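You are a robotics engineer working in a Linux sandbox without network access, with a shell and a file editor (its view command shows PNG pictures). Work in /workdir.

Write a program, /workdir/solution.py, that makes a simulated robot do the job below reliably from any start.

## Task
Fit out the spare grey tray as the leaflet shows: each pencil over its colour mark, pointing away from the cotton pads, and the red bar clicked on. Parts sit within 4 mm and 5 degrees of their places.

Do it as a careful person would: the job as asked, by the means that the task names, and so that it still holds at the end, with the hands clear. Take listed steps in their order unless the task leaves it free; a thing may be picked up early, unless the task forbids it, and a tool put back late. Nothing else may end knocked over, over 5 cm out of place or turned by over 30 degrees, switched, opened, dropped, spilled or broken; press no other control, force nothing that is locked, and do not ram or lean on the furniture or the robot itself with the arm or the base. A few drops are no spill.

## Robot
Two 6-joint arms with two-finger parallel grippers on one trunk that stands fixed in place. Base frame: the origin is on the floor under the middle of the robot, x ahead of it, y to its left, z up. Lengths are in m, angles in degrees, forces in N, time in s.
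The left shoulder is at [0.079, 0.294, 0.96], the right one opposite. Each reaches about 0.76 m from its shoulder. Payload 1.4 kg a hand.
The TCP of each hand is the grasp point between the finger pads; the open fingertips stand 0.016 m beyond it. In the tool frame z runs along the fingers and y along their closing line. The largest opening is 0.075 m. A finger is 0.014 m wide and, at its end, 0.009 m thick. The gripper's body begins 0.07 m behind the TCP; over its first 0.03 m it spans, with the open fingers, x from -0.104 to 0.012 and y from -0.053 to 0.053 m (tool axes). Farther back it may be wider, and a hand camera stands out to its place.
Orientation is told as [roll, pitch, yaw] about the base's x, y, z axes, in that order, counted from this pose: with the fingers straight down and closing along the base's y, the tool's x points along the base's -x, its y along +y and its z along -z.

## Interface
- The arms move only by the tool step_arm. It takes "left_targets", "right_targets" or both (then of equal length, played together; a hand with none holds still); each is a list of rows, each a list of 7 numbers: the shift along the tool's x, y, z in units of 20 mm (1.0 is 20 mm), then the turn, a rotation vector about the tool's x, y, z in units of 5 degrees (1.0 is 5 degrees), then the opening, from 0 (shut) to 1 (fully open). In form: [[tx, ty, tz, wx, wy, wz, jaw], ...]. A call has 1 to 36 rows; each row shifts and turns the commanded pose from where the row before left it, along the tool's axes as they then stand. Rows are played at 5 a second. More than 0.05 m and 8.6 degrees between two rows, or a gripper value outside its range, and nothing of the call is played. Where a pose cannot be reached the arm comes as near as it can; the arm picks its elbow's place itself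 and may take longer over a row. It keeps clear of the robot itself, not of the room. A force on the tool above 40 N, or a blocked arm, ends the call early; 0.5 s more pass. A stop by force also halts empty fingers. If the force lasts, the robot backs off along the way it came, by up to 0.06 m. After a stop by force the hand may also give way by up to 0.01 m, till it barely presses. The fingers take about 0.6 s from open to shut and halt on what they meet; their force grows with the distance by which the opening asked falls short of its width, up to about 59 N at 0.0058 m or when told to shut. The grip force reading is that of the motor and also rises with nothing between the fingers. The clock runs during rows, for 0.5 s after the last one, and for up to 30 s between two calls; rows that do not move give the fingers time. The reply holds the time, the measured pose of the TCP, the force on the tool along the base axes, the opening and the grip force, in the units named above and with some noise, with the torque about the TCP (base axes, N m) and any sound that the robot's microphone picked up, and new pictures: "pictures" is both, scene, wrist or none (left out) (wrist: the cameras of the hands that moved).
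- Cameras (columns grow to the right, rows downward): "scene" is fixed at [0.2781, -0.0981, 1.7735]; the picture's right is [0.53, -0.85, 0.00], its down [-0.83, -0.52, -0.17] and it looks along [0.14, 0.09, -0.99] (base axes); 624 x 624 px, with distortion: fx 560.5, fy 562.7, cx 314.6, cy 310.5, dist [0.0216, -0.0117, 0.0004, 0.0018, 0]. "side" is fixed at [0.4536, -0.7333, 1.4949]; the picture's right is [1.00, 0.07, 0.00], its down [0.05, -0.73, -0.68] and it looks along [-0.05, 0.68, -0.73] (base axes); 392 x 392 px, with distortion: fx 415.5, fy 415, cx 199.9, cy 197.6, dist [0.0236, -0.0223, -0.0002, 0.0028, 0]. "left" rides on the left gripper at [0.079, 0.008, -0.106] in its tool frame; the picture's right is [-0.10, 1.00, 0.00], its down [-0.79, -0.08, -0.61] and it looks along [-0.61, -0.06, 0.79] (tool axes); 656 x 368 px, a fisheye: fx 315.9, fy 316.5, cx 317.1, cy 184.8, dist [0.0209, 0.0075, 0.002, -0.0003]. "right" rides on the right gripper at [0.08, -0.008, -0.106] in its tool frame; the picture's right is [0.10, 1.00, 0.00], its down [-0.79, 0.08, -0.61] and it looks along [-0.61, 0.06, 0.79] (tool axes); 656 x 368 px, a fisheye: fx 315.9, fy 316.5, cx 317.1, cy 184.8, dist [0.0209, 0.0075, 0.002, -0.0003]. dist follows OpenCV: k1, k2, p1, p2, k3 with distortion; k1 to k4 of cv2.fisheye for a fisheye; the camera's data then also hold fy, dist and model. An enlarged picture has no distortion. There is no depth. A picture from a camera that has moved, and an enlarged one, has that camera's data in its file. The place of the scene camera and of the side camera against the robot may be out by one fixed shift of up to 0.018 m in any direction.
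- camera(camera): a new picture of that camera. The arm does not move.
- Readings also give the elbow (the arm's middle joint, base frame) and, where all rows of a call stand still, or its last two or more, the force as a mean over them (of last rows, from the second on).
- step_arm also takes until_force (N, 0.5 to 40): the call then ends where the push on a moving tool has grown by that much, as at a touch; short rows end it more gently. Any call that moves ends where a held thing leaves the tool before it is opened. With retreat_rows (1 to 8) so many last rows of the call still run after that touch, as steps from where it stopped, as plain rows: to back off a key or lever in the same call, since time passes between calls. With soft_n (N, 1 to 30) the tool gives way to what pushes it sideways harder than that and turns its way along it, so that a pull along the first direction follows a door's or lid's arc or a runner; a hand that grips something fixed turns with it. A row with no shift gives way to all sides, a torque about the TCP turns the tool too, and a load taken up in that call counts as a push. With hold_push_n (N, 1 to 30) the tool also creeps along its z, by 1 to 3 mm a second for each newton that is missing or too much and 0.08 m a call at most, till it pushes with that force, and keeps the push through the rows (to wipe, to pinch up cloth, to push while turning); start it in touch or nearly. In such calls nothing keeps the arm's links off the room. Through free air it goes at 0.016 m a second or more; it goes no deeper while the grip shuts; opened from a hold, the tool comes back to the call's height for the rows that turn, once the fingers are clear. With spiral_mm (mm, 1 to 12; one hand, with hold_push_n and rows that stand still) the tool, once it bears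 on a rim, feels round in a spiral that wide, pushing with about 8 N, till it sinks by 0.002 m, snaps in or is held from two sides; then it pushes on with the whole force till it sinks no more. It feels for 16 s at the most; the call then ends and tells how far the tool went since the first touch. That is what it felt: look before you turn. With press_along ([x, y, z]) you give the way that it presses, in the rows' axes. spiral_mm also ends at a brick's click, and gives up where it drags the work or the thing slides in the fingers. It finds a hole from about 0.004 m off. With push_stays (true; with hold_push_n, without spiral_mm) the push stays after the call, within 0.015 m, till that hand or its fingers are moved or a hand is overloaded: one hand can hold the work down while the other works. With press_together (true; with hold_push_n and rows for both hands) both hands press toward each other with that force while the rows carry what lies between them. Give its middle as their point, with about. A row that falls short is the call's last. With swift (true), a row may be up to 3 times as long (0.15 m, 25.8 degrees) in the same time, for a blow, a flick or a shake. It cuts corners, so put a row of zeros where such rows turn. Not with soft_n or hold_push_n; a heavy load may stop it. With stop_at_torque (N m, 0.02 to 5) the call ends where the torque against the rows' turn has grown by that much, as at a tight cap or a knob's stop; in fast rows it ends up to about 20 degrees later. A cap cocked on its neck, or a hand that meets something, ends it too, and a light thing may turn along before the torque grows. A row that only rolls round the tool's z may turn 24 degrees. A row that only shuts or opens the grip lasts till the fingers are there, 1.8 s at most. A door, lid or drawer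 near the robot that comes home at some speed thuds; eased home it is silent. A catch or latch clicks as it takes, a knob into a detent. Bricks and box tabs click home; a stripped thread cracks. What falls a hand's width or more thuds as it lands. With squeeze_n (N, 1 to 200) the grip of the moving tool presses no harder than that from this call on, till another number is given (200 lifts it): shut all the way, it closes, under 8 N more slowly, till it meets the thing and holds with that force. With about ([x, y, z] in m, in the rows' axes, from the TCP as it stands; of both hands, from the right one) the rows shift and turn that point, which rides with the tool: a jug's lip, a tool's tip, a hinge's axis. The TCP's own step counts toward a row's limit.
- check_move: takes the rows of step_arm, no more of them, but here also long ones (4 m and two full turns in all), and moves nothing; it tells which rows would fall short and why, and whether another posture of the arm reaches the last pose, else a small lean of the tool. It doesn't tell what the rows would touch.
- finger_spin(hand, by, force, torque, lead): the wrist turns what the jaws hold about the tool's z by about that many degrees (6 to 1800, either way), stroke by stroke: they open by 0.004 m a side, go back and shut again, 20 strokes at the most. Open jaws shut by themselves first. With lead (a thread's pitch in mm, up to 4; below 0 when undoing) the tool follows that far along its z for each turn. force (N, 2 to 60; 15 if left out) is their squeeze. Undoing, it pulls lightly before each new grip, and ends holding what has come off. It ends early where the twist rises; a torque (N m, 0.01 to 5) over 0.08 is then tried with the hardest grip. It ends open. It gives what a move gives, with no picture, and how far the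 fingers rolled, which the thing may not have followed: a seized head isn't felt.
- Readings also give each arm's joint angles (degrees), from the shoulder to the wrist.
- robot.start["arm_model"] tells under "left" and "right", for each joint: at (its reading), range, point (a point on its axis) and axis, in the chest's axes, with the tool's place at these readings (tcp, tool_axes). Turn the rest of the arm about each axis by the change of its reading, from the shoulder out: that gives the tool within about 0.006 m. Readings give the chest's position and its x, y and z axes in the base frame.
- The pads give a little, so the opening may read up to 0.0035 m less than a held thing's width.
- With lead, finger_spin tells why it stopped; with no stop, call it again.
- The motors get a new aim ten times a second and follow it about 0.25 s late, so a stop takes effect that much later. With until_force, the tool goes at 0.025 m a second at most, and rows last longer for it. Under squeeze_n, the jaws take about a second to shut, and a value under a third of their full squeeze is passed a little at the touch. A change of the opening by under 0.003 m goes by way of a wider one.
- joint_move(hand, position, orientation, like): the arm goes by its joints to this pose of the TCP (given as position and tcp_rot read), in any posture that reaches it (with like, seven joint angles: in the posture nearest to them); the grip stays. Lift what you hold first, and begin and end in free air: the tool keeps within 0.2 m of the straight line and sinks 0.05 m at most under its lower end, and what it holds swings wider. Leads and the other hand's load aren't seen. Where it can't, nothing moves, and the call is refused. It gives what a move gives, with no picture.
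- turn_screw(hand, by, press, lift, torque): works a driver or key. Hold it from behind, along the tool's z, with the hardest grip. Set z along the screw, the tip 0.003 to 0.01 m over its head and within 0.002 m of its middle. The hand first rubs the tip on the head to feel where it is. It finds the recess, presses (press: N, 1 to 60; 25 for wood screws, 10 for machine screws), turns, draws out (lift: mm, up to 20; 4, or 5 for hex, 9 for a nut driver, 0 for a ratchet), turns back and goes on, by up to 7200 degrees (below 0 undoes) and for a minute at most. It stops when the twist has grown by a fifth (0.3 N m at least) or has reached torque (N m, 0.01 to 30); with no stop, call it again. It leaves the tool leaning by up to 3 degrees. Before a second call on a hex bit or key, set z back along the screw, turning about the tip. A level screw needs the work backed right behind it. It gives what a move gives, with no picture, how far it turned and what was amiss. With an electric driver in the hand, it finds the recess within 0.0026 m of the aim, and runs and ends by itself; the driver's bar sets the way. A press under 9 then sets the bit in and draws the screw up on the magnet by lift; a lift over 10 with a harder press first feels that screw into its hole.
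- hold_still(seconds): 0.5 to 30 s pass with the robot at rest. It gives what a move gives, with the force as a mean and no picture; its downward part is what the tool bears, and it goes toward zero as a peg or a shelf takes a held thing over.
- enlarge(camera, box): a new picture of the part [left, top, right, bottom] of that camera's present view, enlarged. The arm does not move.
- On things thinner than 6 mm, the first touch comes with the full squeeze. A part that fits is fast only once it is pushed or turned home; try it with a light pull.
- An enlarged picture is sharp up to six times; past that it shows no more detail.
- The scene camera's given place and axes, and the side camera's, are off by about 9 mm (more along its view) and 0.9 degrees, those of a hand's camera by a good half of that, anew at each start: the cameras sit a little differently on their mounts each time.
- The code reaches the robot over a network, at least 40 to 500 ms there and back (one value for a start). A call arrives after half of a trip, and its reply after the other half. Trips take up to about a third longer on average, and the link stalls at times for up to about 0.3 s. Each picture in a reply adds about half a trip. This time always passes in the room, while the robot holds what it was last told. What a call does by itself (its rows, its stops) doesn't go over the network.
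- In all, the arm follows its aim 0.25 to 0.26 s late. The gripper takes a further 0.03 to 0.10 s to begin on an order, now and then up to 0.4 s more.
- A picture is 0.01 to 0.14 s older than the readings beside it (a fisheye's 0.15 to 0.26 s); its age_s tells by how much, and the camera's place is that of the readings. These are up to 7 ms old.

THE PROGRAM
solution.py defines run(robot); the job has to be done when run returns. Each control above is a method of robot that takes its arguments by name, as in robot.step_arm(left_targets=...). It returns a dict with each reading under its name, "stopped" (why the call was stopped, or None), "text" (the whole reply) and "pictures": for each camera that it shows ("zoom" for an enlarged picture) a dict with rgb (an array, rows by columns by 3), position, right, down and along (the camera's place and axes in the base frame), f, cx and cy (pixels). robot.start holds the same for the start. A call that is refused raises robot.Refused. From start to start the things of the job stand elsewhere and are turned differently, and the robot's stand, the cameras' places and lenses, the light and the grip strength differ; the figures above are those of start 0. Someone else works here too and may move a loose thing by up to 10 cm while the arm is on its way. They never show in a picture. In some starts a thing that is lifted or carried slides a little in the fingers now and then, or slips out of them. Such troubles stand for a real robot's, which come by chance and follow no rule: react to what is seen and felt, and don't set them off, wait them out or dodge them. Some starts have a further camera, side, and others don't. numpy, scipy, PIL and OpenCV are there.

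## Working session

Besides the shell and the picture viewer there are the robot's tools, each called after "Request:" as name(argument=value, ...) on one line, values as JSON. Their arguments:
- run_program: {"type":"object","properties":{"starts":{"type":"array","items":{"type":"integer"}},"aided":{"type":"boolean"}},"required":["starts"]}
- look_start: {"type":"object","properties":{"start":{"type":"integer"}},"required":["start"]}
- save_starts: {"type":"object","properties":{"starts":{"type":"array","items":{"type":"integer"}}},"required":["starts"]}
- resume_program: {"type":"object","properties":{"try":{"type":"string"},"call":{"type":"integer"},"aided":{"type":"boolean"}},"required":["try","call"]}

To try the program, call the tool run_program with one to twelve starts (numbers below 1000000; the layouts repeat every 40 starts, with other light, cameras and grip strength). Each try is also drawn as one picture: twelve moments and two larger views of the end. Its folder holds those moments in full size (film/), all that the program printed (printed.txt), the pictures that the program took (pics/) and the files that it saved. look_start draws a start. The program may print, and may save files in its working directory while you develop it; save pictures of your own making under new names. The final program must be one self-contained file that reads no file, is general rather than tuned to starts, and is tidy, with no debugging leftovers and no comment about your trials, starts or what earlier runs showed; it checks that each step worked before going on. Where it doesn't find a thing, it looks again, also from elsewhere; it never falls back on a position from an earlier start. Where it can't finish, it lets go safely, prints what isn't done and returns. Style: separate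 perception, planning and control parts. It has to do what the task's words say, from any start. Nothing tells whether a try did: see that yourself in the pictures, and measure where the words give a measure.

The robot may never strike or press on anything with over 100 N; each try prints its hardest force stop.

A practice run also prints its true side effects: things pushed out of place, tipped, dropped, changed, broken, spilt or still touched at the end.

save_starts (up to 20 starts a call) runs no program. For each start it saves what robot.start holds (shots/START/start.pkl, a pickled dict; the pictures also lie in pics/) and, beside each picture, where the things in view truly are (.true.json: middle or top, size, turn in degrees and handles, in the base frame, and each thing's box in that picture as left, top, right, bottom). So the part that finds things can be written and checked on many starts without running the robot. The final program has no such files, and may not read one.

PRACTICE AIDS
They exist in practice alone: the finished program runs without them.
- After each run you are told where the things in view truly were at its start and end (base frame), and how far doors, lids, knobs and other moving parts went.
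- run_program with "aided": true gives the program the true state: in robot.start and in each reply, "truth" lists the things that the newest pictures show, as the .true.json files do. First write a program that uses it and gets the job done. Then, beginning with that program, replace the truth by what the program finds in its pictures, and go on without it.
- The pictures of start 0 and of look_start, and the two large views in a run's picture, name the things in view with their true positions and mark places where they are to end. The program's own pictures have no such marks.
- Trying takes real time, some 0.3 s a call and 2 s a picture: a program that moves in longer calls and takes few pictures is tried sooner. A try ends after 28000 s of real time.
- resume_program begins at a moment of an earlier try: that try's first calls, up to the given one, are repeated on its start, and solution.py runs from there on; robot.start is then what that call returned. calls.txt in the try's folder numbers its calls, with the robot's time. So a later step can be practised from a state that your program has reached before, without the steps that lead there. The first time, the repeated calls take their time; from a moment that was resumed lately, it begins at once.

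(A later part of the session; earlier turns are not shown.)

```bash
cd /workdir; cat src/20_model.py src/21_parts.py; cat dev/dbg.py
```

```text
# ======================================================================
# Models: the board, the tray, the parts and the hand
#
# The board's frame has its origin on the board under the tray's middle, x across the tray
# (from the red mark to the pink one), y along it (from the marks to the pads) and z up.
# A part's frame has its origin in the part's middle, x along it and z up as it is to sit.
# ======================================================================

UNKNOWN = "unknown"
COLOURS = ("red", "orange", "yellow", "green", "turquoise", "blue", "purple", "pink")
TONES = {name: np.log(np.array(rgb) + 8.0) for name, rgb in {
    "wood": (165, 140, 95), "table": (163, 157, 136), "backdrop": (150, 140, 115),
    "floor": (101, 91, 74), "wall": (100, 93, 79), "rim": (127, 122, 109), "rail": (130, 100, 65),
    "red": (188, 54, 49), "orange": (230, 114, 38), "yellow": (235, 197, 40),
    "green": (78, 161, 59), "turquoise": (49, 163, 145), "blue": (54, 79, 157),
    "purple": (124, 66, 128), "pink": (240, 145, 160), "cedar": (228, 165, 110),
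    "divider": (212, 202, 172), "rest": (54, 51, 44), "bar": (172, 60, 47),
    "pads": (220, 210, 181), "pink eraser": (220, 129, 112), "green eraser": (120, 165, 111),
    "band": (205, 155, 80), "finger": (65, 61, 52)}.items()}
SIDE_SHADE, SHEEN = 0.5, math.log(240)
GROUNDS = ("wood", "table", "floor")
CREASED = ("rail", "wall", "divider", "pads", "pink eraser", "green eraser")

BOARD_HEIGHT = 748.0
BOARD_X, BOARD_Y, TABLE_Z = (-85, 255), (-305, 375), -8.0
WORK_X, WORK_Y = (-115, 340), (-410, 480)
DRAG_X, DRAG_Y = (-95, 305), (-385, 530)
FLOOR_Z, RIB_Z, RIM_Z = 4.1, 10.0, 30.0
TRAY_HALF = (67.0, 151.0)
PITCH = 15.5
DIVIDER_Y, REST_Y, BAR_Y, PENCIL_Y = 38.5, (-5.0, -105.0), -55.0, -58.0
RACK_X, RACK_Y, RACK_Z = -48.0 + 38.0 * np.arange(8), 275.0, 18.8
DIVIDER_STAND = (175.0, 120.0)
PENCIL_RADIUS, PAINT = 3.55, (-87.5, 69.0)
FINGERTIP, FULL_OPENING = 16.0, 75.0


def rod(axis, span, centre, radii, material, sides=12, sharp=True):
    angles = np.arange(sides) * 2 * np.pi / sides
    return Solid([np.insert(np.array(centre) + r * np.array([math.cos(a), math.sin(a)]), axis, s)
                  for a in angles for s, r in zip(span, radii)], material, sharp)


def notched(span, notches, depth, heights, width, material):
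    """A rail along x with V notches in its top."""
    low, high = heights
    solids = [box(span, width, (low, high - depth), material)]
    for a, b in zip([None] + list(notches), list(notches) + [None]):
        left = [(span[0], high - depth), (span[0], high)] if a is None else [(a, high - depth), (a + depth, high)]
        right = [(span[1], high - depth), (span[1], high)] if b is None else [(b, high - depth), (b - depth, high)]
        solids.append(prism(left + right, 1, width, material))
    return solids


def mark_x(colour):
    return (COLOURS.index(colour) - 3.5) * PITCH


def board_solids():
    solids = [box(BOARD_X, BOARD_Y, (TABLE_Z, 0), "wood"),
              box((-105, 345), (-400, 600), (-40, TABLE_Z), "table", False)]
    for s in (-1, 1):
        for t in (-1, 1):
            solids.append(box((s * 71, s * 77), (t * 135, t * 161), (0, 7), "rail"))
            solids.append(box((s * 51, s * 77), (t * 155, t * 161), (0, 7), "rail"))
        for y, half, top in ((-10, 3.4, 5.5), (55, 3.4, 5.5), (DIVIDER_STAND[1], 1.9, 8.2)):
            solids.append(box((145, 205), (y + s * half, y + s * (half + 4)), (0, top), "rail"))
    for y in (RACK_Y - 45, RACK_Y + 45):
        solids += notched((-65, 235), RACK_X, 7, (0, 20.8), (y - 4, y + 4), "rail")
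    return solids


def tray_solids():
    wx, wy = TRAY_HALF
    solids = [box((-wx, wx), (-wy, wy), (0, FLOOR_Z), "floor", False)]
    for colour in COLOURS:
        x = (mark_x(colour) - 4, mark_x(colour) + 4)
        solids.append(box(x, (-146, -122), (FLOOR_Z, FLOOR_Z + 0.1), colour))
        solids.append(box(x, (-wy, -wy + 0.3), (5, 27), colour))
    for s in (-1, 1):
        solids.append(box((s * wx, s * (wx + 2.1)), (-149, 149), (0, 28.5), "wall"))
        solids.append(box((-65, 65), (s * wy, s * (wy + 2)), (0, 28.5), "wall"))
        solids.append(rod(1, (-149, 149), (s * 68.65, 28.9), (1.3, 1.3), "rim"))
        solids.append(rod(0, (-65, 65), (s * 152.6, 28.9), (1.3, 1.3), "rim"))
        for t in (-1, 1):
            solids.append(box((s * 65, s * 70.3), (t * 149, t * 154.3), (0, 30.3), UNKNOWN, False))
            solids.append(box((s * 69, s * 73), (BAR_Y + t * 7.7, BAR_Y + t * 10.7), (16, 30), UNKNOWN, False))
        for y, half, top in ((DIVIDER_Y, 5, 28), (REST_Y[0], 6.4, 20), (REST_Y[1], 6.4, 20)):
            solids.append(box((s * 62, s * wx), (y - half, y + half), (0, top), UNKNOWN, False))
    ribs = [((x - 1.5, x + 1.5), (52, 142)) for x in (-2.5, 1.9, 53.1)]
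    ribs += [((-60, -10), (y - 1.5, y + 1.5)) for y in (61, 91.7, 105.3, 135.7)]
    return solids + [box(x, y, (0, RIB_Z), "wall", False) for x, y in ribs]


def surroundings():
    """What the hand must keep clear of besides: the table top and the leaning leaflet."""
    return [box((-400, 700), (-700, 900), (-60, TABLE_Z), "table", False),
            prism([(345, TABLE_Z), (520, 327), (600, 327), (600, TABLE_Z)], 1, (-450, 420), UNKNOWN, False)]


def chest_solids():
    """The plate that carries the arms, in the base frame."""
    return [box((-200, 160), (-430, 430), (845, 919), UNKNOWN, False)]


def block(size, material):
    return [box(*((-s / 2, s / 2) for s in size), material)]


def pads_solids():
    return block((95.2, 43.2, 24.4), "pads") + block((2.5, 44, 25), "band")


def pencil_solids(colour):
    r = PENCIL_RADIUS
    return [rod(0, PAINT, (0, 0), (r, r), colour, 16),
            rod(0, (PAINT[1], 81), (0, 0), (r, 1.6), "cedar", 8),
            rod(0, (81, 87.3), (0, 0), (1.6, 0.3), colour, 8)]


def rest_solids():
    return notched((-66.3, 66.3), [mark_x(c) for c in COLOURS], 6.9, (-8.8, 8.8), (-3, 3), "rest")


def bar_solids():
    solids = [box((-73.5, 73.5), (-7, 7), (-3.1, -0.6), "bar"),
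              box((-24, 24), (-4, 4), (-0.6, 11.4), "bar"),
              box((-58.7, 58.7), (-5, 5), (-9.3, -3.1), "bar")]
    return solids + [prism([(s * 73.5, -3.1), (s * 70.6, -3.1), (s * 70.6, -9.5), (s * 72.5, -11.4),
                            (s * 73.5, -11.4)], 1, (-7, 7), "bar") for s in (-1, 1)]


def finger_solids(opening, material="finger"):
    """The two fingers in the tool's frame."""
    sections = [(FINGERTIP, 6.5, -6.5, 0.1, 2.95, 2.95), (-11.1, 6.4, -28.5, 0.78, 7.9, 4.0),
                (-50.0, 7.0, -65.7, 4.2, 24.0, 10.0)]
    return [Solid([(x, side * (opening / 2 + y), z) for z, front, back, inner, outer, rear in pair
                   for x, y in ((front, inner), (back, inner), (front, outer), (back, rear))], material)
            for side in (-1, 1) for pair in (sections[:2], sections[1:])]


def hand_solids(opening):
    """The room that a hand takes up, in the tool's frame: its fingers, in steps from the tips, and all the rest."""
    fingers = [box((back, 7), (side * opening / 2, side * (opening / 2 + thickness)), z, UNKNOWN)
               for z, back, thickness in (((2.5, FINGERTIP), -7, 9), ((-14, 2.5), -30.5, 9.5),
                                          ((-35, -14), -51, 18), ((-70, -35), -88, 25)) for side in (-1, 1)]
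    body = [box((-104, 12), (-53, 53), (-100, -70), UNKNOWN), box((-85, 0), (-40, 40), (-250, -100), UNKNOWN),
            box((0, 70), (-14, 14), (-130, -104), UNKNOWN), box((64, 96), (-24, 24), (-126, -92), UNKNOWN)]
    return fingers, body


@functools.lru_cache(maxsize=None)
def hand_points(opening):
    """Points on the fingers and on the rest of a hand, for an opening in whole millimetres."""
    fingers, body = hand_solids(opening)
    steps = [points[points[:, 2] == points[:, 2].max()] for points in (wire([s], 2.5) for s in fingers[2:])]
    return np.vstack([wire(fingers[:2], 3.0), *steps]), wire(body, 14)


def hand_mask(opening):
    """What of the hand may hide things from its camera, with a margin."""
    solids = [box((-104, 16), (-opening / 2 - 30, opening / 2 + 30), (-75, -49), UNKNOWN, False),
              box((-104, 16), (-56, 56), (-130, -62), UNKNOWN, False)]
    for finger in finger_solids(opening):
        grown = finger.corners[:, None] + 0.8 * np.array(list(itertools.product((-1, 1), repeat=3)))
        solids.append(Solid(grown.reshape(-1, 3), UNKNOWN, False))
    return solids
class Part:
    """A thing to fit: its shape, its place in the tray, and where it is believed to be.

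    `rolls` are the turns about its long axis in which it can lie, `twins` the turns that leave it
    looking the same, and `bite` how far below its top the fingertips take it. It is `seated` while
    notches or slots hold it true. It has no `pose` while it is held or lost. `tried` lists its picks.
    It is `fitted` once it has been seen in its place, or else `left` as near to it as it can be brought.
    """

    TOLERANCE = np.array([3.3, 4.5])

    def __init__(self, name, kind, material, solids, goal, rolls, twins, bite):
        self.name, self.kind, self.material, self.solids = name, kind, material, solids
        self.goal, self.rolls, self.twins, self.bite = goal, rolls, twins, bite
        self.points = wire(solids, 4.0)
        self.half = np.abs(self.points).max(0)
        self.pose, self.tried = None, []
        self.seated = self.fitted = self.left = False

    def lies(self):
        """The ways in which it can lie along a given line."""
        ends = (0, 180) if self.kind == "pencil" else (0,)
        return [turn(Z_AXIS, end) @ turn(X_AXIS, roll) for end in ends for roll in self.rolls]

    def upright(self, t):
        """The same pose, named so that the part's z points as far up as it can."""
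        if self.kind == "pencil":
            return t @ turn(X_AXIS, math.degrees(math.atan2(-t[2, 1], t[2, 2])))
        return max((t @ twin for twin in self.twins), key=lambda p: round(p[2, 2], 3))

    def sits(self, t, leniency=1.0):
        """Tells whether a pose is near enough to the part's place, below which it cannot truly be."""
        if t is None:
            return False
        t = shift(z=max(self.goal[2, 3] - t[2, 3], 0)) @ self.upright(t)
        return any(np.all(gap(self.goal, t @ twin) < leniency * self.TOLERANCE) for twin in self.twins)

    def homed(self, t):
        """The guess, if it is worth one, that a wall seen at about a pose has dropped into its slots."""
        offset = inverse(self.goal) @ t
        near = np.hypot(*offset[:2, 3]) < 25 and abs(offset[0, 0]) > 0.95
        return [(self.goal, lying_spread(self.goal, 1.5, 0.6, 1.0, 1.0))] if near and self.kind == "wall" else []

    def seen_at(self, t):
        """Takes note of the pose that the part shows in at its place, or that it does not (None)."""
        self.fitted = self.sits(t)
        self.seated = self.fitted and self.kind != "block"
        self.pose = self.pose if t is None else self.upright(t)
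        if self.seated:
            self.pose = self.goal @ shift(carry(inverse(self.goal), t[:3, 3])[0] * (self.kind == "pencil"))


def parts_in_order():
    """The parts in the order of the leaflet's steps."""
    reversible = [np.eye(4), turn(Z_AXIS, 180)]
    even = reversible + [turn(X_AXIS, 180), turn(Y_AXIS, 180)]
    any_roll = (0, 90, -90, 180)
    parts = [Part("divider", "wall", "divider", block((132.6, 3, 26), "divider"),
                  shift(0, DIVIDER_Y, FLOOR_Z + 13), (0, 90), even, 13.0)]
    parts += [Part(name + " pencil rest", "wall", "rest", rest_solids(), shift(0, y, FLOOR_Z + 8.8),
                   any_roll, reversible, 14.5) for name, y in zip(("first", "second"), REST_Y)]
    parts += [Part(colour + " pencil", "pencil", colour, pencil_solids(colour),
                   shift(mark_x(colour), PENCIL_Y, 19.7) @ turn(Z_AXIS, -90), (0,), [np.eye(4)], 7.3)
              for colour in reversed(COLOURS)]
    parts.append(Part("cotton pads", "block", "pads", pads_solids(),
                      shift(27.5, 97, FLOOR_Z + 12.2) @ turn(Z_AXIS, 90), (0, 90), even, 14.0))
    parts += [Part(name, "block", name, block((55.6, 23.6, 14.8), name), shift(-35, y, FLOOR_Z + 7.2),
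                   (0, 90), even, 6.5) for name, y in (("green eraser", 76.5), ("pink eraser", 120.5))]
    parts.append(Part("red bar", "bar", "bar", bar_solids(), shift(0, BAR_Y, 33.1), any_roll, reversible, 8.0))
    return parts


class World:
    """The board with all that is known to lie on it or beside it."""

    def __init__(self):
        self.board, self.tray, self.parts = board_solids(), tray_solids(), parts_in_order()

    def shapes(self, wanted):
        """The solids of the wanted ones among the parts that lie at a known place."""
        return [s for p in self.parts if p.pose is not None and wanted(p) for s in placed(p.solids, p.pose)]

    def solids(self, without=None):
        return self.board + self.tray + self.shapes(lambda part: part is not without)

    def obstacles(self, without=None):
        """What a hand has to keep clear of. The fingertips may just touch the ground."""
        return [s.at(shift(z=-2.5)) if s.material in GROUNDS else s for s in self.solids(without) + surroundings()]

    def resting(self, part, level):
        """The pose in which a part, let down from a level pose, comes to lie on what is under it."""
        along, across = level[:3, 0], np.cross(Z_AXIS, level[:3, 0])
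        width = np.abs(across @ level[:3, :3]) @ part.half
        u, v = (a.ravel() for a in np.meshgrid(np.linspace(-1, 1, 61) * (part.half[0] - 0.7),
                                               np.array([-1, 0, 1]) * max(width - 1.2, 0.3)))
        offsets = u[:, None] * along + v[:, None] * across
        over = turn(along, 180)
        belly = height_at(placed(part.solids, over @ pose(level[:3, :3])), carry(over, offsets))
        solids, points = self.solids(part), level[:3, 3] + offsets
        leeway = (-0.7, 0.7) if part.kind == "pencil" else (-2, -1, 0, 1, 2)
        ground = np.min([height_at(solids, points + side * across) for side in leeway], 0)
        needed = (np.maximum(ground, TABLE_Z) + belly).clip(-100)
        answer = linprog([1, 1, 1, 0.3 * width, 0.3 * width], -np.column_stack([np.ones_like(u), u, -u, v, -v]),
                         -needed, bounds=[(None, None)] + [(0, 0.5)] * 4).x
        pitch, roll = np.arctan([answer[1] - answer[2], answer[3] - answer[4]])
        rotation = rotation_of(along * roll * (width > 10) - across * pitch)
        return pose(rotation @ level[:3, :3], [*level[:2, 3], answer[0]])

    def lying(self, part, level):
        """Where a part lies near a level pose, and how unsure that is (in the part's frame)."""
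        guess = self.resting(part, level)
        covariance = lying_spread(guess, 4, 0.9, 1.3, 3)
        for x, y in ((5, 0), (-5, 0), (0, 4), (0, -4)):
            other = self.resting(part, shift(*(x * level[:3, 0] + y * np.cross(Z_AXIS, level[:3, 0]))) @ level)
            other[:2, 3] = guess[:2, 3]
            step = step_of(inverse(guess) @ other)
            covariance += np.outer(step, step) / 4
        return guess, covariance


def lying_spread(t, level, height, tilt, yaw):
    """The covariance, in its own frame, of a part that lies at pose `t`."""
    axes = np.kron(np.eye(2), t[:3, :3].T)
    return axes @ np.diag(np.array([level, level, height, tilt, tilt, yaw]) ** 2) @ axes.T


def height_at(solids, points):
    """The height of the topmost solid over each point; minus infinity where there is none."""
    eye = np.r_[points[:, :2].mean(0), 1e6]
    rays = unit(points * [1, 1, 0] - eye)
    return eye[2] + cast(solids, eye, rays)[1] * rays[:, 2]
import pickle,time,traceback
np.set_printoptions(precision=1,suppress=True,linewidth=170)
T0=time.time(); REC=[]; SIGHTS=[]; STATE={'n':0,'t':0,'truth':None,'origin':None,'sight':None,'tag':''}
def pr(*a): print('[%d %.0f]'%(STATE['n'],STATE['t']),*a,file=open('out.txt','a'))
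def f1(v): return '('+' '.join('%.1f'%x for x in v)+')'
class Spy:
    def __init__(s,r):
        s.r=r; s.start=r.start; s.Refused=r.Refused; REC.append(('start',{},s.strip(r.start)))
        for t in s.things(r.start):
            if t['name']=='tray divider': STATE['origin']=np.array(t['centre'])*1000-[175,120,13]
    @staticmethod
    def things(x):
        t=x.get('truth') or []
        return t.get('things',[]) if isinstance(t,dict) else t
    @staticmethod
    def strip(x):
        x=dict(x); x['pictures']={k:{a:b for a,b in v.items() if a!='rgb'} for k,v in x.get('pictures',{}).items()}; return x
    def __getattr__(s,n):
        def f(**k):
            x=getattr(s.r,n)(**k); STATE['n']+=1; STATE['t']=x.get('time_s',STATE['t']); REC.append((n,k,s.strip(x)))
            if x.get('pictures'):
                STATE['truth']=s.things(x)
                for t in STATE['truth']:
                    if t['name']=='spare grey tray': STATE['origin']=np.r_[np.array(t['centre'][:2])*1000,748]
            if x.get('stopped'): pr('STOPPED',x['stopped'])
            extra=[q for q in x if not q.startswith(('left_','right_','chest')) and q not in('stopped','text','time_s','pictures','truth','taken','stops so far') and 'times;' not in q and 'joints allow' not in q]
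            if extra: pr('EXTRA',[(q,x[q]) for q in extra])
            if 'hold_push_n' in k: pr('    push',*[(f1(np.array(x[h+'_position'])*1000),f1(x[h+'_tcp_rot']),f1(x[h+'_wrist_force'])) for h in('left','right') if h+'_targets' in k][0])
            return x
        return f
NAMES={'red':'carmine','orange':'tangerine','yellow':'lemon','green':'leaf','turquoise':'turquoise','blue':'cobalt','purple':'plum','pink':'blush','divider':'divider','rest':'rest','pads':'cotton','green eraser':'green block','pink eraser':'pink block','bar':'clip bar'}
def true_off(part,P):
    if STATE['origin'] is None: return ''
    c=[(np.array(t['centre'])*1000-STATE['origin']-P[:3,3],t) for t in STATE['truth'] or [] if NAMES[part.material] in t['name'] and 'centre' in t]
    if not c: return ''
    e,t=min(c,key=lambda q:np.linalg.norm(q[0]))
    return 'TRUE-est '+f1(e)+' tilt %d h%d'%(t['tilt'],round(1000*(t['foot_top_z'][1]-t['foot_top_z'][0])))
def overlay(view,fits,name):
    im=np.clip((view.rgb/255.)**.75*255,0,255).astype(np.uint8); im=cv2.resize(im,None,fx=1.5,fy=1.5,interpolation=cv2.INTER_CUBIC)
    for f,P,c in fits:
        k=0
        for o in getattr(f,'outlines',[]):
            m=f.matched[k:k+len(o.points)];k+=len(o.points)
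            for p,ok in zip(view.project(carry(P,o.points)),m):
                q=((p+.5)*1.5-.5)*16; cv2.circle(im,(int(q[0]),int(q[1])),16,c if ok else (255,0,255),-1,cv2.LINE_AA,4)
    cv2.putText(im,name,(5,18),0,.6,(255,255,255),1); cv2.imwrite('o%03d.jpg'%STATE['n'],im[...,::-1],[1,85])
def wrapm(cls,name,after=None,before=None):
    f=getattr(cls,name); static=isinstance(cls.__dict__[name],staticmethod)
    def g(*a,**k):
        b=before(*a,**k) if before else None
        r=f(*a,**k)
        if after: after(r,b,*a,**k)
        return r
    setattr(cls,name,staticmethod(g) if static else g)
def err(a,b): return np.r_[(a-b)[:3,3],np.degrees(vector_of(a@inverse(b)))]
def gdesc(g):
    h=g.hold; tip=carry(h,(0,0,16)); return '%s tip%s z%s w%.1f'%(g.hand[0],f1(tip),f1(h[:3,2]*10),g.width)
_sight=sight
def sight(view,part,guesses,*a,**k):
    s=_sight(view,part,guesses,*a,**k); STATE.setdefault('sights',[]).append((s,guesses[0][0])); return s
_Fit=Fit
class Fit(_Fit):
    def __init__(s,*a,**k): _Fit.__init__(s,*a,**k); STATE['fit']=s
_Sighting=Sighting
class Sighting(_Sighting):
    def __init__(s,*a,**k): _Sighting.__init__(s,*a,**k); s.fit=STATE['fit']; s.count=s.fit.count
_Fix=CameraFix
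class CameraFix(_Fix):
    def __init__(s,*a,**k): _Fix.__init__(s,*a,**k); s.fit=STATE['fit']; STATE.setdefault('fixes',[]).append(s)
def snap(L,v,tag,part,**more):
    w=L.world
    SIGHTS.append(dict(tag=tag,n=v.n,pose=v.pose,tool=v.tool,opening=v.opening,hand=v.side,part=w.parts.index(part),parts=[(p.pose,p.seated,p.fitted) for p in w.parts],**more)); STATE['sights']=[]
def b_look(L,arm,*a): STATE['fixes']=[]; return arm.pose
def a_look(v,b,L,arm,*a,**k):
    fix=v.fix=max(STATE['fixes'],key=lambda f:f.share); v.n=STATE['n']; v.tool=arm.pose; v.opening=arm.opening; v.side=arm.hand
    pr(' look',arm.hand[0],'%.2f'%fix.share,fix.count,('' if v.fixed else 'UNFIXED')+(' MULTI' if len(STATE['fixes'])>1 else ''),f1((arm.pose-b)[:3,3]),'open %.1f'%arm.opening)
    overlay(v,[(fix.fit,np.eye(4),(0,255,255))],'look')
def a_sight(tag,getpart):
    def f(r,b,L,v,*a,**k):
        part=getpart(*a); ok=r is not None and r is not False and getattr(r,'likely',True)
        if not STATE['sights']: return pr(' ',tag,part.name,'nothing FAILED')
        s,g=STATE['sights'][-1] if ok else STATE['sights'][0]
        pr(' ',tag,part.name,'sh %.2f n %d g %.2f'%(s.share,s.count,s.mean_gain),'d',f1(step_of(inverse(g)@s.pose)),('' if s.likely else 'UNSURE') if ok else 'FAILED','WIDE' if len(STATE['sights'])>1 else '',true_off(part,s.pose))
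        overlay(v,[(v.fix.fit,np.eye(4),(0,255,255)),(s.fit,s.fit.pose,(0,255,0))],tag+' '+part.name)
    return f
wrapm(Lookout,'look',a_look,b_look)
wrapm(Lookout,'track',a_sight('track',lambda p:p),lambda L,v,p:snap(L,v,'track',p))
wrapm(Lookout,'in_hand',a_sight('in_hand',lambda A:A.part),lambda L,v,A:snap(L,v,'in_hand',A.part,hold=A.grasp.hold))
wrapm(Lookout,'offered',a_sight('offered',lambda A,w:A.part),lambda L,v,A,w:snap(L,v,'offered',A.part,hold=A.grasp.hold,where=w,gopen=A.opening))
wrapm(Lookout,'in_place',a_sight('in_place',lambda p,*a:p),lambda L,v,p,*a:snap(L,v,'in_place',p))
wrapm(Lookout,'locate',lambda r,b,L,s,parts:[pr('  located',p.name,None if p.pose is None else f1(step_of(p.pose)),p.seated) for p in parts if not p.seated or len(parts)<5])
wrapm(Lookout,'survey',lambda r,b,L,c:pr('survey',c,r is not None and f1(step_of(L.board))))
wrapm(Planner,'plan',lambda r,b,*a:pr('  plan',*(('%.1f'%r.cost,gdesc(r.grasp),'open %.0f'%r.opening if isinstance(r,Pick) else 'DRAG '+f1(r.shifts[-1])+str(len(r.shifts)),'swing '+f1(step_of(inverse(a[0].part.pose)@r.tool@inverse(r.grasp.hold))[3:])) if r else [None])))
wrapm(Arm,'creep',lambda r,b,A,*t:pr('   creep',f1(err(A.pose,t[-1])),'F',f1(A.reply[A.hand+'_wrist_force'])))
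wrapm(Arm,'press',lambda r,b,A,f,*s:pr('   press',f,f1(err(A.pose,b)),A.part and f1(step_of(A.part_pose)),repr(A.heard)),lambda A,f,*s:A.pose)
wrapm(Arm,'set_jaw',lambda r,b,A,o,**k:o<75 and pr('   jaw %.1f -> %.1f'%(o,A.opening),A.reply[A.hand+'_grip_force'],f1((A.pose-b)[:3,3])),lambda A,o,**k:A.pose)
wrapm(Fitter,'fit',None,lambda J,p:pr('=====',p.name,'r%.0f'%(time.time()-T0),*[f1(inverse(m.base)[:3,3]) for m in J.crew.models.values()]))
PLANS={}
def dump_plan(P,*a):
    PLANS[STATE['n']]=dict(part=P.world.parts.index(P.part),parts=[(p.pose,p.seated,p.fitted,[tuple(g) for g in p.tried]) for p in P.world.parts],models={h:{k:copy.deepcopy(v) for k,v in m.__dict__.items() if k!='kinematics'} for h,m in P.models.items()},arg=[tuple(x) for x in a[:1] if x])
wrapm(Planner,'__init__',lambda r,b,P,*a:dump_plan(P))
wrapm(Fitter,'lower',None,lambda A,t:pr('  lower',f1(step_of(inverse(A.part.goal)@t))))
wrapm(Fitter,'hand_over',None,lambda J,A,m:pr('  HANDOVER',f1(step_of(m.place)),gdesc(m.grasp)))
wrapm(Fitter,'nest',None,lambda J,A,t:pr('  nest',f1(step_of(inverse(A.part.goal)@t))))
wrapm(Part,'seen_at',lambda r,b,p,t:pr('  SEEN',p.name,p.fitted,t is not None and f1(step_of(inverse(p.goal)@p.upright(t))),t is not None and true_off(p,p.goal).replace('-est','')))
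wrapm(Fitter,'free_hands',None,lambda J:pr('  free_hands'))
wrapm(Scout,'review',None,lambda J:pr('===== review'))
wrapm(Scout,'calibrate',lambda r,b,J,h:pr('mount',f1(step_of(inverse(J.crew.models[h].lens)@J.crew.models[h].mount)),'off',f1(J.crew.models[h].state[2])))
_print=print
_run=run
def run(robot):
    globals()['print']=lambda *a,**k:_print(*a,**k) if k else pr('PRINT',*a)
    try: _run(Spy(robot))
    except Exception: pr('CRASH',traceback.format_exc())
    pr('END r%.0f'%(time.time()-T0)); pickle.dump(REC,open('rec.pkl','wb')); pickle.dump(SIGHTS,open('sights.pkl','wb')); pickle.dump(PLANS,open('plans.pkl','wb'))
wrapm(Scout,'study',lambda r,b,S,p:pr('  STUDY',p.name,r,p.pose is not None and f1(step_of(p.pose)),p.pose is not None and true_off(p,p.pose)))
wrapm(Scout,'search',None,lambda S,p:pr('  SEARCH',p.name))
```

```bash
cd /workdir; cat src/34_lookout.py src/33_find.py
```

```text
class Lookout:
    """Takes pictures, and keeps the world and the hands' models true to what they show."""

    TILES = ((40, -280), (40, 0), (40, 280), (250, -260), (250, 0), (250, 260))
    USUAL_BOARD = shift(330, 0, BOARD_HEIGHT)

    def __init__(self, robot, world):
        self.robot, self.world = robot, world
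        self.cameras = [name for name in ("scene", "side") if name in robot.start["pictures"]]
        self.board = None

    def survey(self, camera):
        """The work area as a fixed camera shows it; None if the board cannot be made out."""
        whole = View(self.robot.camera(camera=camera)["pictures"][camera])
        known = self.board is not None
        whole.pose = inverse(self.board if known else self.USUAL_BOARD) @ whole.given
        solids, spread = self.world.board + self.world.tray, np.diag([20, 20, 20, 1.2, 1.2, 1.2]) ** 2
        blinds = placed(chest_solids(), whole.pose @ inverse(whole.given))
        guesses = match_board(whole, solids, range(-6, 7, 3) if known else range(-30, 31, 3), 100 if known else 400, blinds)
        fix = max((CameraFix([whole], solids, guess, spread, reach=10) for guess in guesses), key=lambda f: f.count)
        if fix.share < 0.35:
            return None
        whole.pose = fix.pose
        tiles = [self._zoom(camera, whole, spot) for spot in self.TILES]
        whole.pose = CameraFix(tiles, solids, fix.pose, spread / 9, reach=8).pose
        board = whole.given @ inverse(whole.pose)
        self.board = self.board if known else board
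        return Survey(tiles + [whole], self.world, placed(chest_solids(), inverse(board)))

    def _zoom(self, camera, whole, spot):
        half = whole.size[0] * 0.185
        middle = np.clip(whole.project(np.array([*spot, 0.0])), half, whole.size - half)
        corners = [int(v) for v in np.r_[middle - half, middle + half]]
        return View(self.robot.enlarge(camera=camera, box=corners)["pictures"]["zoom"])

    def locate(self, survey, parts):
        """Looks for parts in a survey. Each takes the pose found; those not found lose theirs."""
        for part in parts:
            part.pose = None
        for part in reversed(parts):
            sighting = survey.in_store(part)
            part.seated = sighting is not None
            sighting = sighting or survey.find(part)
            part.pose = sighting and part.upright(sighting.pose)

    def look(self, arm, others, without):
        """A picture from a hand's camera, which also corrects that hand's model.

        `others` are further solids that may hide things; `without` is a part not to rely on.
        """
        view, model, world = arm.picture(), arm.model, self.world
        marks = world.board + world.tray + world.shapes(lambda part: part.seated and part is not without)
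        loose = world.shapes(lambda part: not part.seated or part is without)
        guess, doubt = view.pose, model.doubt()
        riders = placed(hand_mask(arm.opening) + arm.load, inverse(model.mount)) + placed(loose + others, inverse(guess))
        reach = 5 + 3 * math.sqrt(4 * np.trace(doubt[:3, :3]) + 30 * np.trace(doubt[3:, 3:]))
        fix = CameraFix([view], marks, guess, doubt, riders, min(reach, 30))
        if fix.share < 0.72 and (reach > 30 or fix.missed > 60):
            view.pose = guess
            guesses = match_board(view, marks, range(-12, 13, 3), 110, placed(riders, guess))[:2]
            guesses += [shift(x, y) @ guess for x, y in ((0, 30), (0, -30), (20, 0), (-20, 0))]
            fixes = [CameraFix([view], marks, other, model.doubt(loose=True), riders, 25) for other in guesses]
            better = [f for f in fixes if f.share > max(fix.share + 0.12, 0.68) and f.count > 120]
            if better:
                fix = max(better, key=lambda f: f.share)
                model.loosen()
        view.fixed = fix.share > (0.68 if reach > 30 else 0.56) and fix.count > 25
        view.at_odds = not view.fixed and fix.missed > 100
        if view.fixed:
            model.correct(fix.pose, fix.information)
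        view.pose, view.hand = model.camera(), placed(hand_mask(arm.opening), model.tool())
        return view

    def track(self, view, part):
        """Finds a part anew in a hand's view, near where it was or else anywhere. Tells whether it is found."""
        world, sighting = self.world, None
        if part.pose is not None:
            guesses = [(part.pose, lying_spread(part.pose, 3, *((0.4, 0.4) if part.seated else (0.9, 1.3)), 2))]
            if not part.seated:
                notches = PITCH * np.array([-1, 1, -2, 2]) if part.material == "rest" else []
                guesses += [world.lying(part, levelled(part.pose) @ shift(slide)) for slide in (0, -7, 7, *notches)]
                guesses += part.homed(part.pose)
            sighting = sight(view, part, guesses, world.solids(part) + view.hand)
        if sighting is None or not sighting.likely:
            sighting = Survey([view], world, view.hand).find(part)
            part.seated = part.seated and sighting is None
        if sighting is not None:
            part.pose = part.upright(sighting.pose)
        return sighting is not None

    def pin_down(self, views, part):
        """Takes note of how views from two sides show a part that may lie anyhow at about its pose."""
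        world, line = self.world, shift(*part.pose[:3, 3]) @ turn(Z_AXIS, heading(part.pose[:3, 0]))
        rolls = part.rolls + ((45, -45) if part.kind in ("wall", "bar") else ())
        guesses = [part.pose] + [guess for guess, _ in part.homed(part.pose)]
        guesses += [world.resting(part, line @ turn(X_AXIS, roll)) for roll in rolls]
        scenes = [(view, world.solids(part) + view.hand) for view in views]
        scenes = [(view, scenery, Evidence(view, scenery, part.solids, part.pose)) for view, scenery in scenes]
        best = 0.0
        for guess in guesses:
            covariance, sightings = np.diag([4, 4, 5, 12 * (part.kind != "pencil"), 5, 4]) ** 2, []
            for view, scenery, evidence in scenes * 2:
                sightings.append(Sighting(view, part, guess, covariance, scenery, evidence, True))
                guess, covariance = sightings[-1].pose, sightings[-1].doubt + covariance / 16
            first, second = sightings[-2:]
            if first.likely and second.likely and first.merit * second.merit > best:
                best, part.pose = first.merit * second.merit, part.upright(guess)

    def in_hand(self, view, arm):
        """The tool's pose on the part that a hand holds, as its view shows it; None if the part is not there."""
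        pads = shift(z=FINGERTIP - 4)
        spread = np.diag([1.5, 0.4, 1.2, 1.0, 1.2, 0.8]) ** 2
        holds = [shift(slide) @ arm.grasp.hold @ pads for slide in (0, -5, 5)]
        guesses = [(arm.pose @ pads @ inverse(hold), adjoint(hold) @ spread @ adjoint(hold).T) for hold in holds]
        sighting = sight(view, arm.part, guesses, self.world.solids() + view.hand, held=True)
        if sighting.likely:
            return inverse(sighting.pose) @ arm.pose
        return None if sighting.ruled_out else arm.grasp.hold

    def offered(self, view, giver, where):
        """The pose of a part that the other hand holds near `where`; None if it is not there."""
        fingers = placed(hand_mask(giver.opening), where @ giver.grasp.hold)
        spread = np.diag([3.0, 3.0, 3.0, 1.5, 1.5, 1.5]) ** 2
        guesses = [(where @ shift(0, y), spread) for y in (0, 6, -6)]
        sighting = sight(view, giver.part, guesses, self.world.solids() + view.hand + fingers, held=True)
        if sighting.likely:
            return sighting.pose
        return None if sighting.ruled_out else where

    def in_place(self, view, part, earlier=None):
        """The sighting of a part that should sit in its place, but may have caught on something.

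        How a block is tilted shows only with an `earlier` sighting from another side.
        """
        spread = (2.0, 6.0) if part.kind == "block" else (0.6, 1.0)
        guesses = [(part.goal, lying_spread(part.goal, 2, *spread, 2))]
        if part.kind == "block" and earlier and earlier.likely:
            guesses = [(earlier.pose, earlier.doubt + lying_spread(earlier.pose, 0.5, 0.5, 1.0, 0.5))]
        if part.kind in ("wall", "block"):
            guesses += [self.world.lying(part, part.goal @ shift(x, y)) for x, y in ((-6, 0), (6, 0), (0, -4), (0, 4))]
        sighting = sight(view, part, guesses, self.world.solids(part) + view.hand)
        ray = (sighting.pose - view.pose)[:3, 3]
        sighting.pose = shift(*ray * max(part.goal[2, 3] - sighting.pose[2, 3], 0) / ray[2]) @ sighting.pose
        return sighting
def chroma(tones):
    """The hue and saturation of log colours as a point in a plane; grey lies at its origin."""
    r, g, b = np.moveaxis(np.exp(tones - TONES["table"]), -1, 0)
    return np.stack([(r - g) * 2.1, (r + g - 2 * b) * 1.2], -1) / (r + g + b)[..., None]


def likeness(tones, expected, shading=0.0):
    """How well log colours match (0 to 1) a colour that may be up to `shading` darker, or shine if it is dark."""
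    wanted = chroma(expected)
    error, vivid = chroma(tones) - wanted, np.linalg.norm(wanted, axis=-1)
    radial = (error * unit(wanted)).sum(-1)
    aside = (error ** 2).sum(-1) - radial ** 2
    level = np.log(np.exp(expected).sum(-1))
    light = np.log(np.exp(tones).sum(-1)) - level
    light = light - np.clip(light, -shading, np.maximum(SHEEN - level, 0))
    return np.exp(-0.5 * (aside / (0.05 + 0.08 * vivid) ** 2 + (radial / (0.06 + 0.25 * vivid)) ** 2
                          + (light / (0.14 + 0.3 * vivid)) ** 2))


def render(solids, eye, rays):
    """What rays meet: its expected log colour, its range, and whether its colour is known."""
    index, ranges, normals = cast(solids, eye, rays)
    names = np.array([s.material for s in solids] + [UNKNOWN])[index]
    known = names != UNKNOWN
    expected = np.zeros((len(names), 3))
    if known.any():
        expected[known] = tone_of(names[known], normals[known])
    return expected, ranges, known


def first_edge(colours):
    """The place, as a fractional index, of the first marked change in a row of colours."""
    change = np.linalg.norm(np.gradient(colours, axis=0), axis=1)
    peak = np.flatnonzero((change >= ndimage.maximum_filter1d(change, 5)) & (change > 0.5 * change.max()))[0]
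    near = np.arange(max(peak - 3, 0), min(peak + 4, len(change)))
    return np.average(near, weights=np.maximum(change[near] - 0.6 * change[peak], 1e-9))


def paint_end(view, part, t, scenery, tint, side):
    """Where a pencil's paint ends, near the blunt end (`side` -1) or the point (1) of a pose.

    Gives how far along the pencil that is from where it is expected, the variance of this, and
    how much more what follows looks like bare wood than like the scenery; None if it does not show.
    """
    step, eye = 0.25, view.pose[:3, 3]
    outward = np.arange(-30, 32, step)
    local_eye = carry(inverse(t), eye)
    facing = unit(local_eye * [0, 1, 1])
    line = (PAINT[side > 0] + side * outward)[:, None] * X_AXIS + PENCIL_RADIUS * facing
    points = carry(t, line + np.array([0, -1.0, 1.0])[:, None, None] * np.cross(X_AXIS, facing))
    pixels = view.project(points)
    tones = view.sample(pixels).mean(0) - tint
    behind, ranges, known = render(scenery, eye, unit(points[0] - eye))
    shown = view.shows(pixels[0]) & (ranges > np.linalg.norm(points[0] - eye, axis=1) - 1)
    hues, nominal = chroma(tones), chroma(TONES[part.material])
    painted = shown & (outward < 0) & (np.linalg.norm(hues - nominal, axis=1) < 0.5 * np.linalg.norm(nominal))
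    if painted.sum() < 16:
        return None
    foreign = np.linalg.norm(hues - np.median(hues[painted], 0), axis=1) / np.linalg.norm(nominal)
    foreign = ndimage.uniform_filter1d(np.minimum(foreign, 0.7) * shown, 13)
    rise = np.roll(foreign, -8) - np.roll(ndimage.maximum_filter1d(foreign, 101, origin=50), 8)
    rise[~ndimage.binary_erosion(shown, iterations=14)] = 0
    k = rise.argmax()
    if rise[k] < 0.2:
        return None
    edge = outward[k - 14] + step * first_edge(ndimage.gaussian_filter1d(np.exp(tones), 1.0, axis=0)[k - 14:k + 14])
    bare = np.flatnonzero(shown & (np.abs(outward - outward[k] - 4.5) < 3))
    wood = likeness(tones[bare], TONES["cedar"], 0.4) - np.where(known, likeness(tones, behind, 0.25), 0.4)[bare]
    slant = (local_eye - line[k]) @ X_AXIS / ((local_eye - line[k]) @ facing)
    pixel = step / np.linalg.norm(pixels[0, k + 1] - pixels[0, k])
    return side * edge, 0.1 + pixel ** 2 / 2 + slant ** 2, wood.mean()


def along_paint(view, part, t, scenery, tint, held):
    """The motion along a pencil, and end for end unless it is held, that fits a pose to its paint; None if unseen."""
    ends = {side: paint_end(view, part, t, scenery, tint, side) for side in (-1, 1)}
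    rows = [(side, *end) for side, end in ends.items() if end]
    if not rows:
        return None
    sides, slides, variances, wood = np.transpose(rows)
    slide = np.average(slides, weights=1 / variances) if np.ptp(slides) < 8 else slides[variances.argmin()]
    return shift(slide + sum(PAINT)) @ turn(Z_AXIS, 180) if sides @ wood < -0.45 and not held else shift(slide)


class Evidence:
    """Weighs the colours that a view shows around a spot for and against a body lying there."""

    def __init__(self, view, scenery, solids, body_pose):
        self.eye = view.pose[:3, 3]
        corners = np.vstack([s.corners for s in solids])
        half = np.abs(corners).max(0)
        half[1:] = half[1:].max()
        grid = np.array(list(itertools.product(np.linspace(-1, 1, 9), (-1, 1), (-1, 1))))
        outline = view.project(carry(body_pose, grid * (half + [25, 12, 12])))
        region = np.zeros(view.size[::-1], np.uint8)
        cv2.fillConvexPoly(region, cv2.convexHull(np.int32(outline.clip(-3000, 3000))), 1)
        stride = int(math.sqrt(region.sum() / 5000)) + 1
        pixels = np.argwhere(region[::stride, ::stride])[:, ::-1] * float(stride)
        pixels = pixels[view.shows(pixels)]
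        self.rays = view.rays(pixels)
        self.tones = view.tone[np.int32(pixels[:, 1]), np.int32(pixels[:, 0])]
        expected, self.ranges, known = render(scenery, self.eye, self.rays)
        ground = known & ~np.isfinite(cast(placed(solids, body_pose), self.eye, self.rays)[1])
        self.tint = np.median((self.tones - expected)[ground], 0) if ground.sum() > 20 else np.zeros(3)
        self.tones = self.tones - self.tint
        self.without = np.where(known, likeness(self.tones, expected, 0.25), 0.4)

    def gain(self, solids, body_pose):
        """How much better the colours are explained with the body: in all, and per pixel of it."""
        expected, ranges, known = render(placed(solids, body_pose), self.eye, self.rays)
        shown = known & (ranges < self.ranges + 1)
        gains = (likeness(self.tones, expected + 0.1, 0.3) - self.without)[shown]
        return gains.sum(), gains.sum() / (len(gains) + 5)


class Sighting:
    """A part's pose fitted in a view, with how well the picture bears it out.

    With `ranging` off, the picture is not trusted for the part's distance from the camera.
    A sighting is `clear`, `likely`, `ruled_out`, or none of these where the picture shows too little.
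    """

    def __init__(self, view, part, guess, covariance, scenery, evidence, ranging):
        values, vectors = np.linalg.eigh(covariance)
        spread = vectors * np.sqrt(values.clip(1e-6))
        eye = carry(inverse(guess), view.pose[:3, 3])
        away = np.zeros(6)
        if not ranging:
            seen = Outline(view, part.solids, guess, scenery).points
            away[:3] = 4 * unit(unit(seen - eye).sum(0))
        reach = min(22.0, 3 + 6 * view.focal[0] / np.linalg.norm(eye))
        fit = Fit([view], part.solids, guess, np.column_stack([spread, away]), scenery, reach)
        self.pose, self.share, self.covariance = guess @ nudge(spread @ fit.state[:6]), fit.share, covariance
        self.doubt = spread @ np.linalg.inv(fit.information)[:6, :6] @ spread.T
        self.gain, self.mean_gain = evidence.gain(part.solids, fit.pose)
        self.merit = max(self.gain, 0.1) * self.share ** 2 * (1 + 0.15 * guess[2, 2]) * (0.6 if guess[2, 2] < -0.5 else 1)
        self.clear = fit.count > 25 and self.share > 0.75
        self.likely = (fit.count > (2 if self.mean_gain > 0.4 else 12)
                       and self.share > (0.45 if self.mean_gain > 0.12 else 0.62 if self.mean_gain > -0.15 else 0.8))
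        self.ruled_out = not self.likely and (self.mean_gain < -0.15 or fit.missed > 6 and self.share < 0.4)


def sight(view, part, guesses, scenery, loyal=True, held=False):
    """The best sighting of a part out of some guesses, each a pose and its covariance.

    When `loyal`, a likely sighting from the first guess gives way only to a clearly better one.
    """
    evidence = Evidence(view, scenery, part.solids, guesses[0][0])
    first, *others = (Sighting(view, part, *guess, scenery, evidence, not held) for guess in guesses)
    if loyal and first.likely:
        others = [s for s in others if s.gain > 1.1 * max(first.gain, 10) and s.merit > 1.15 * first.merit]
    best = max([first] + others, key=lambda s: s.merit)
    if part.kind == "pencil":
        motion = along_paint(view, part, best.pose, scenery, evidence.tint, held)
        best.clear = False
        if motion is not None:
            pinned = np.diag([0.05, 1, 1, 1, 1, 1]) @ adjoint(pose(motion[:3, :3]))
            best = Sighting(view, part, best.pose @ motion, pinned @ best.covariance @ pinned.T, scenery, evidence, not held)
    return best


class Survey:
    """The work area as some views from one place show it, searched for parts by their colours."""

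    CELL, HEIGHT = 1.5, 6.0

    def __init__(self, views, world, blinds=()):
        self.views, self.world, self.blinds = views, world, list(blinds)
        self.xs, self.ys = np.arange(*WORK_X, self.CELL), np.arange(*WORK_Y, self.CELL)
        self.tones = np.zeros((len(self.ys), len(self.xs), 3), np.float32)
        self.shown = np.zeros(self.tones.shape[:2], bool)
        for view in sorted(views, key=lambda v: v.focal[0]):
            tones, shown = overhead(view, np.eye(4), self.xs, self.ys, self.HEIGHT, silhouette(view, self.blinds))
            self.tones[shown] = tones[shown]
            self.shown |= shown
        solids = world.solids()
        index = self._paint(solids)
        names = np.array([s.material for s in solids] + [UNKNOWN])[index]
        error = self.tones - np.array([TONES.get(s.material, TONES["wall"]) for s in solids])[index]
        ground = self.shown & np.isin(names, GROUNDS)
        if ground.any():
            cast_off = np.median(error[ground], 0)
            light = (error - cast_off).mean(2)
            ground &= np.abs(error - cast_off - light[..., None]).max(2) < 0.08
            field = np.zeros_like(light)
            for limit in (0.5, 0.2):
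                weight = np.float32(ground & (np.abs(light - field) < limit))
                field = cv2.blur(weight * light, (75, 75)) / (cv2.blur(weight, (75, 75)) + 0.02)
            self.tones -= np.float32(cast_off + field[..., None])

    def _paint(self, solids):
        """Which solid covers each cell, as seen from the camera (-1: none)."""
        eye = self.views[0].pose[:3, 3]
        index = np.full(self.shown.shape, -1, np.int32)
        for i in np.argsort([s.corners[:, 2].max() for s in solids]):
            offsets = solids[i].corners - eye
            flat = eye[:2] + offsets[:, :2] * (self.HEIGHT - eye[2]) / np.minimum(offsets[:, 2:], -5)
            cells = np.int32((flat - [self.xs[0], self.ys[0]]) / self.CELL * 4).clip(-30000, 30000)
            cv2.fillConvexPoly(index, cv2.convexHull(cells), int(i), shift=2)
        return index

    def lines(self, part, count):
        """Level poses along which the part's colour shows, likeliest first."""
        solids = self.world.solids(part)
        index = self._paint(solids)
        expected = np.array([TONES.get(s.material, TONES["wall"]) for s in solids] + [np.zeros(3)])[index]
        plain = np.array([s.material in GROUNDS for s in solids] + [False])[index]
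        behind = np.where(plain, likeness(self.tones, expected, 0.1), likeness(self.tones, expected, 0.6))
        pale = part.material in ("pads", "divider")
        own = likeness(self.tones, TONES[part.material] + 0.05, 0.1 if pale else 0.55)
        alike = np.array([s.material == part.material for s in solids] + [False])[index]
        colour = np.float32(self.shown * ~ndimage.binary_dilation(alike) * own ** 2 / (own + behind + 0.02))
        length, narrow, wide = 2 * part.half[0], 2 * part.half[1:].min(), 2 * part.half[1:].max()
        inner = (length * 0.95, wide * 0.9 if pale or part.kind == "block" else narrow)
        sizes = [tuple(int(v / self.CELL / 2) * 2 + 1 for v in size)
                 for size in (inner, (length + 12, wide + 14), (length + 24, wide + 26))]
        hollow = np.prod(sizes[1]) / np.prod(sizes[2])
        side = int(np.hypot(*colour.shape))
        peaks = []
        for yaw in np.arange(0, 180, 2.0 if length > 100 else 5.0):
            warp = cv2.getRotationMatrix2D((colour.shape[1] / 2, colour.shape[0] / 2), yaw, 1)
            warp[:, 2] += (side - np.array(colour.shape[::-1])) / 2
            turned = cv2.warpAffine(colour, warp, (side, side))
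            body, near, far = (cv2.blur(turned, size) for size in sizes)
            score = body - (far - hollow * near) / (1 - hollow)
            for _ in range(2):
                _, best, _, spot = cv2.minMaxLoc(score)
                cv2.circle(score, spot, int(20 / self.CELL), -1, -1)
                cell = cv2.invertAffineTransform(warp) @ [*spot, 1]
                peaks.append((best, cell * self.CELL + [self.xs[0], self.ys[0]], yaw))
        chosen = []
        for score, spot, yaw in sorted(peaks, key=lambda p: -p[0]):
            offsets = [np.abs((spot - c[:2, 3]) @ c[:2, :2]) for c in chosen]
            if score > 0.15 and all(x > length / 2 or y > wide / 2 + 8 for x, y in offsets):
                chosen.append(shift(*spot, self.HEIGHT) @ turn(Z_AXIS, yaw))
        return chosen[:count]

    def best_view(self, t):
        def merit(view):
            pixel = view.project(t[:3, 3])
            return min(np.r_[pixel, view.size - pixel].min(), 110) * math.sqrt(view.focal[0])
        return max(self.views, key=merit)

    def examine(self, part, guesses):
        """The best fit of a part out of some level poses that it may lie in."""
        lying = [self.world.lying(part, level) for level in guesses] + part.homed(guesses[0])
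        return sight(self.best_view(guesses[0]), part, lying, self.world.solids(part) + self.blinds, loyal=False)

    def along(self, part, line):
        """Level poses in which a part would show its colour along a line."""
        eye = self.views[0].pose[:3, 3]
        guesses = []
        for lie in part.lies():
            level = line @ lie
            height = self.world.resting(part, level)[2, 3]
            level[:3, 3] = eye + (line[:3, 3] - eye) * (height - eye[2]) / (self.HEIGHT - eye[2])
            guesses.append(level @ shift(9.0 if part.kind == "pencil" else 0.0))
        return guesses

    def in_store(self, part):
        """The part's pose if it lies in the rack or stands in its holder."""
        if part.kind == "pencil":
            rows = np.abs(self.ys - RACK_Y) < 70
            own = likeness(self.tones[rows], TONES[part.material] + 0.05, 0.55) * self.shown[rows]
            eye = self.views[0].pose[:3, 3]
            seen_at = eye[0] + (RACK_X - eye[0]) * (self.HEIGHT - eye[2]) / (RACK_Z - eye[2])
            x = RACK_X[np.interp(seen_at, self.xs, ndimage.uniform_filter1d(own.mean(0), 3)).argmax()]
            sighting = self.examine(part, [shift(x, RACK_Y) @ turn(Z_AXIS, a) for a in (-90, 90)])
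            return sighting if sighting.share > 0.7 and sighting.mean_gain > 0.25 else None
        if part.material == "divider":
            sighting = self.examine(part, [shift(*DIVIDER_STAND)])
            return sighting if sighting.likely else None
        return None

    def find(self, part):
        """The part's likeliest pose; None if nothing looks enough like it."""
        sightings = []
        for line in self.lines(part, 3):
            sighting = self.examine(part, self.along(part, line))
            if sighting.share > 0.45 and sighting.mean_gain > (0.0 if sighting.share > 0.85 else 0.17):
                sightings.append(sighting)
                if sighting.share > 0.75 and sighting.mean_gain > 0.25:
                    break
        return max(sightings, key=lambda s: s.share * (s.mean_gain + 0.1), default=None)
```

```bash
cd /workdir; grep -n "=====\|PRINT" runs/036_start25/out.txt | cut -c1-170 | head -60
```

```text
20:[35 91] ===== divider r141 (411.4 -95.1 755.5) (418.8 -94.0 746.6)
60:[81 176] ===== first pencil rest r270 (408.4 -94.9 747.6) (418.8 -94.0 746.6)
153:[171 525] PRINT first pencil rest: it does not keep still
155:[171 525] ===== first pencil rest r913 (408.9 -96.9 744.3) (418.8 -94.0 746.6)
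189:[213 668] PRINT first pencil rest: it does not go down its slots
195:[221 683] ===== first pencil rest r1190 (406.4 -98.9 745.5) (419.3 -97.2 749.8)
216:[242 730] ===== second pencil rest r1257 (406.4 -98.9 745.5) (421.7 -97.4 752.2)
250:[278 816] PRINT second pencil rest: it does not go down its slots
259:[289 835] ===== second pencil rest r1421 (406.4 -98.9 745.5) (422.1 -97.0 753.9)
271:[300 857] PRINT second pencil rest: stopped in row 1 (right hand): the held thing left the tool; the commanded pose is now the measured one
275:[303 861] ===== second pencil rest r1451 (406.4 -98.9 745.5) (421.5 -96.8 754.3)
306:[341 942] ===== pink pencil r1563 (406.4 -98.9 745.5) (421.4 -96.3 751.1)
332:[368 1002] ===== purple pencil r1637 (406.2 -97.9 747.1) (421.4 -96.3 751.1)
356:[390 1042] ===== blue pencil r1699 (406.7 -97.3 748.3) (421.4 -96.3 751.1)
381:[413 1084] ===== turquoise pencil r1763 (407.1 -97.0 748.5) (421.4 -96.3 751.1)
403:[433 1126] ===== green pencil r1835 (407.0 -97.2 749.8) (421.4 -96.3 751.1)
423:[451 1162] ===== yellow pencil r1881 (407.7 -96.7 750.3) (421.4 -96.3 751.1)
444:[470 1203] ===== orange pencil r1935 (407.5 -97.0 750.0) (421.4 -96.3 751.1)
471:[495 1255] ===== red pencil r2003 (408.6 -96.0 751.0) (421.4 -96.3 751.1)
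498:[520 1328] ===== cotton pads r2115 (411.7 -93.5 750.3) (421.4 -96.3 751.1)
523:[546 1387] ===== green eraser r2183 (411.7 -93.5 750.3) (421.3 -96.6 749.9)
550:[571 1437] ===== pink eraser r2248 (411.7 -93.5 750.3) (421.1 -96.4 749.9)
575:[594 1487] ===== review
592:[600 1502] ===== red pencil r2340 (411.7 -93.5 750.3) (420.8 -96.2 749.7)
594:[600 1502] PRINT red pencil: no hand can take it where it lies
596:[600 1502] ===== red pencil r2690 (411.7 -93.5 750.3) (420.8 -96.2 749.7)
608:[616 1565] PRINT red pencil: no hand can take it where it lies
610:[616 1565] ===== red pencil r3071 (411.7 -93.5 750.3) (421.0 -96.5 749.6)
622:[632 1629] PRINT red pencil: no hand can take it where it lies
624:[632 1629] ===== red pencil r3504 (411.7 -93.5 750.3) (421.2 -96.9 749.6)
636:[648 1693] PRINT red pencil: no hand can take it where it lies
638:[648 1693] ===== red pencil r3936 (411.7 -93.5 750.3) (421.3 -97.2 749.5)
650:[664 1757] PRINT red pencil: no hand can take it where it lies
652:[664 1757] ===== red pencil r4316 (411.7 -93.5 750.3) (421.4 -97.4 749.5)
664:[680 1820] PRINT red pencil: no hand can take it where it lies
665:[680 1820] PRINT Given up at: red pencil
667:[682 1856] PRINT Not done: red pencil, red bar
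```

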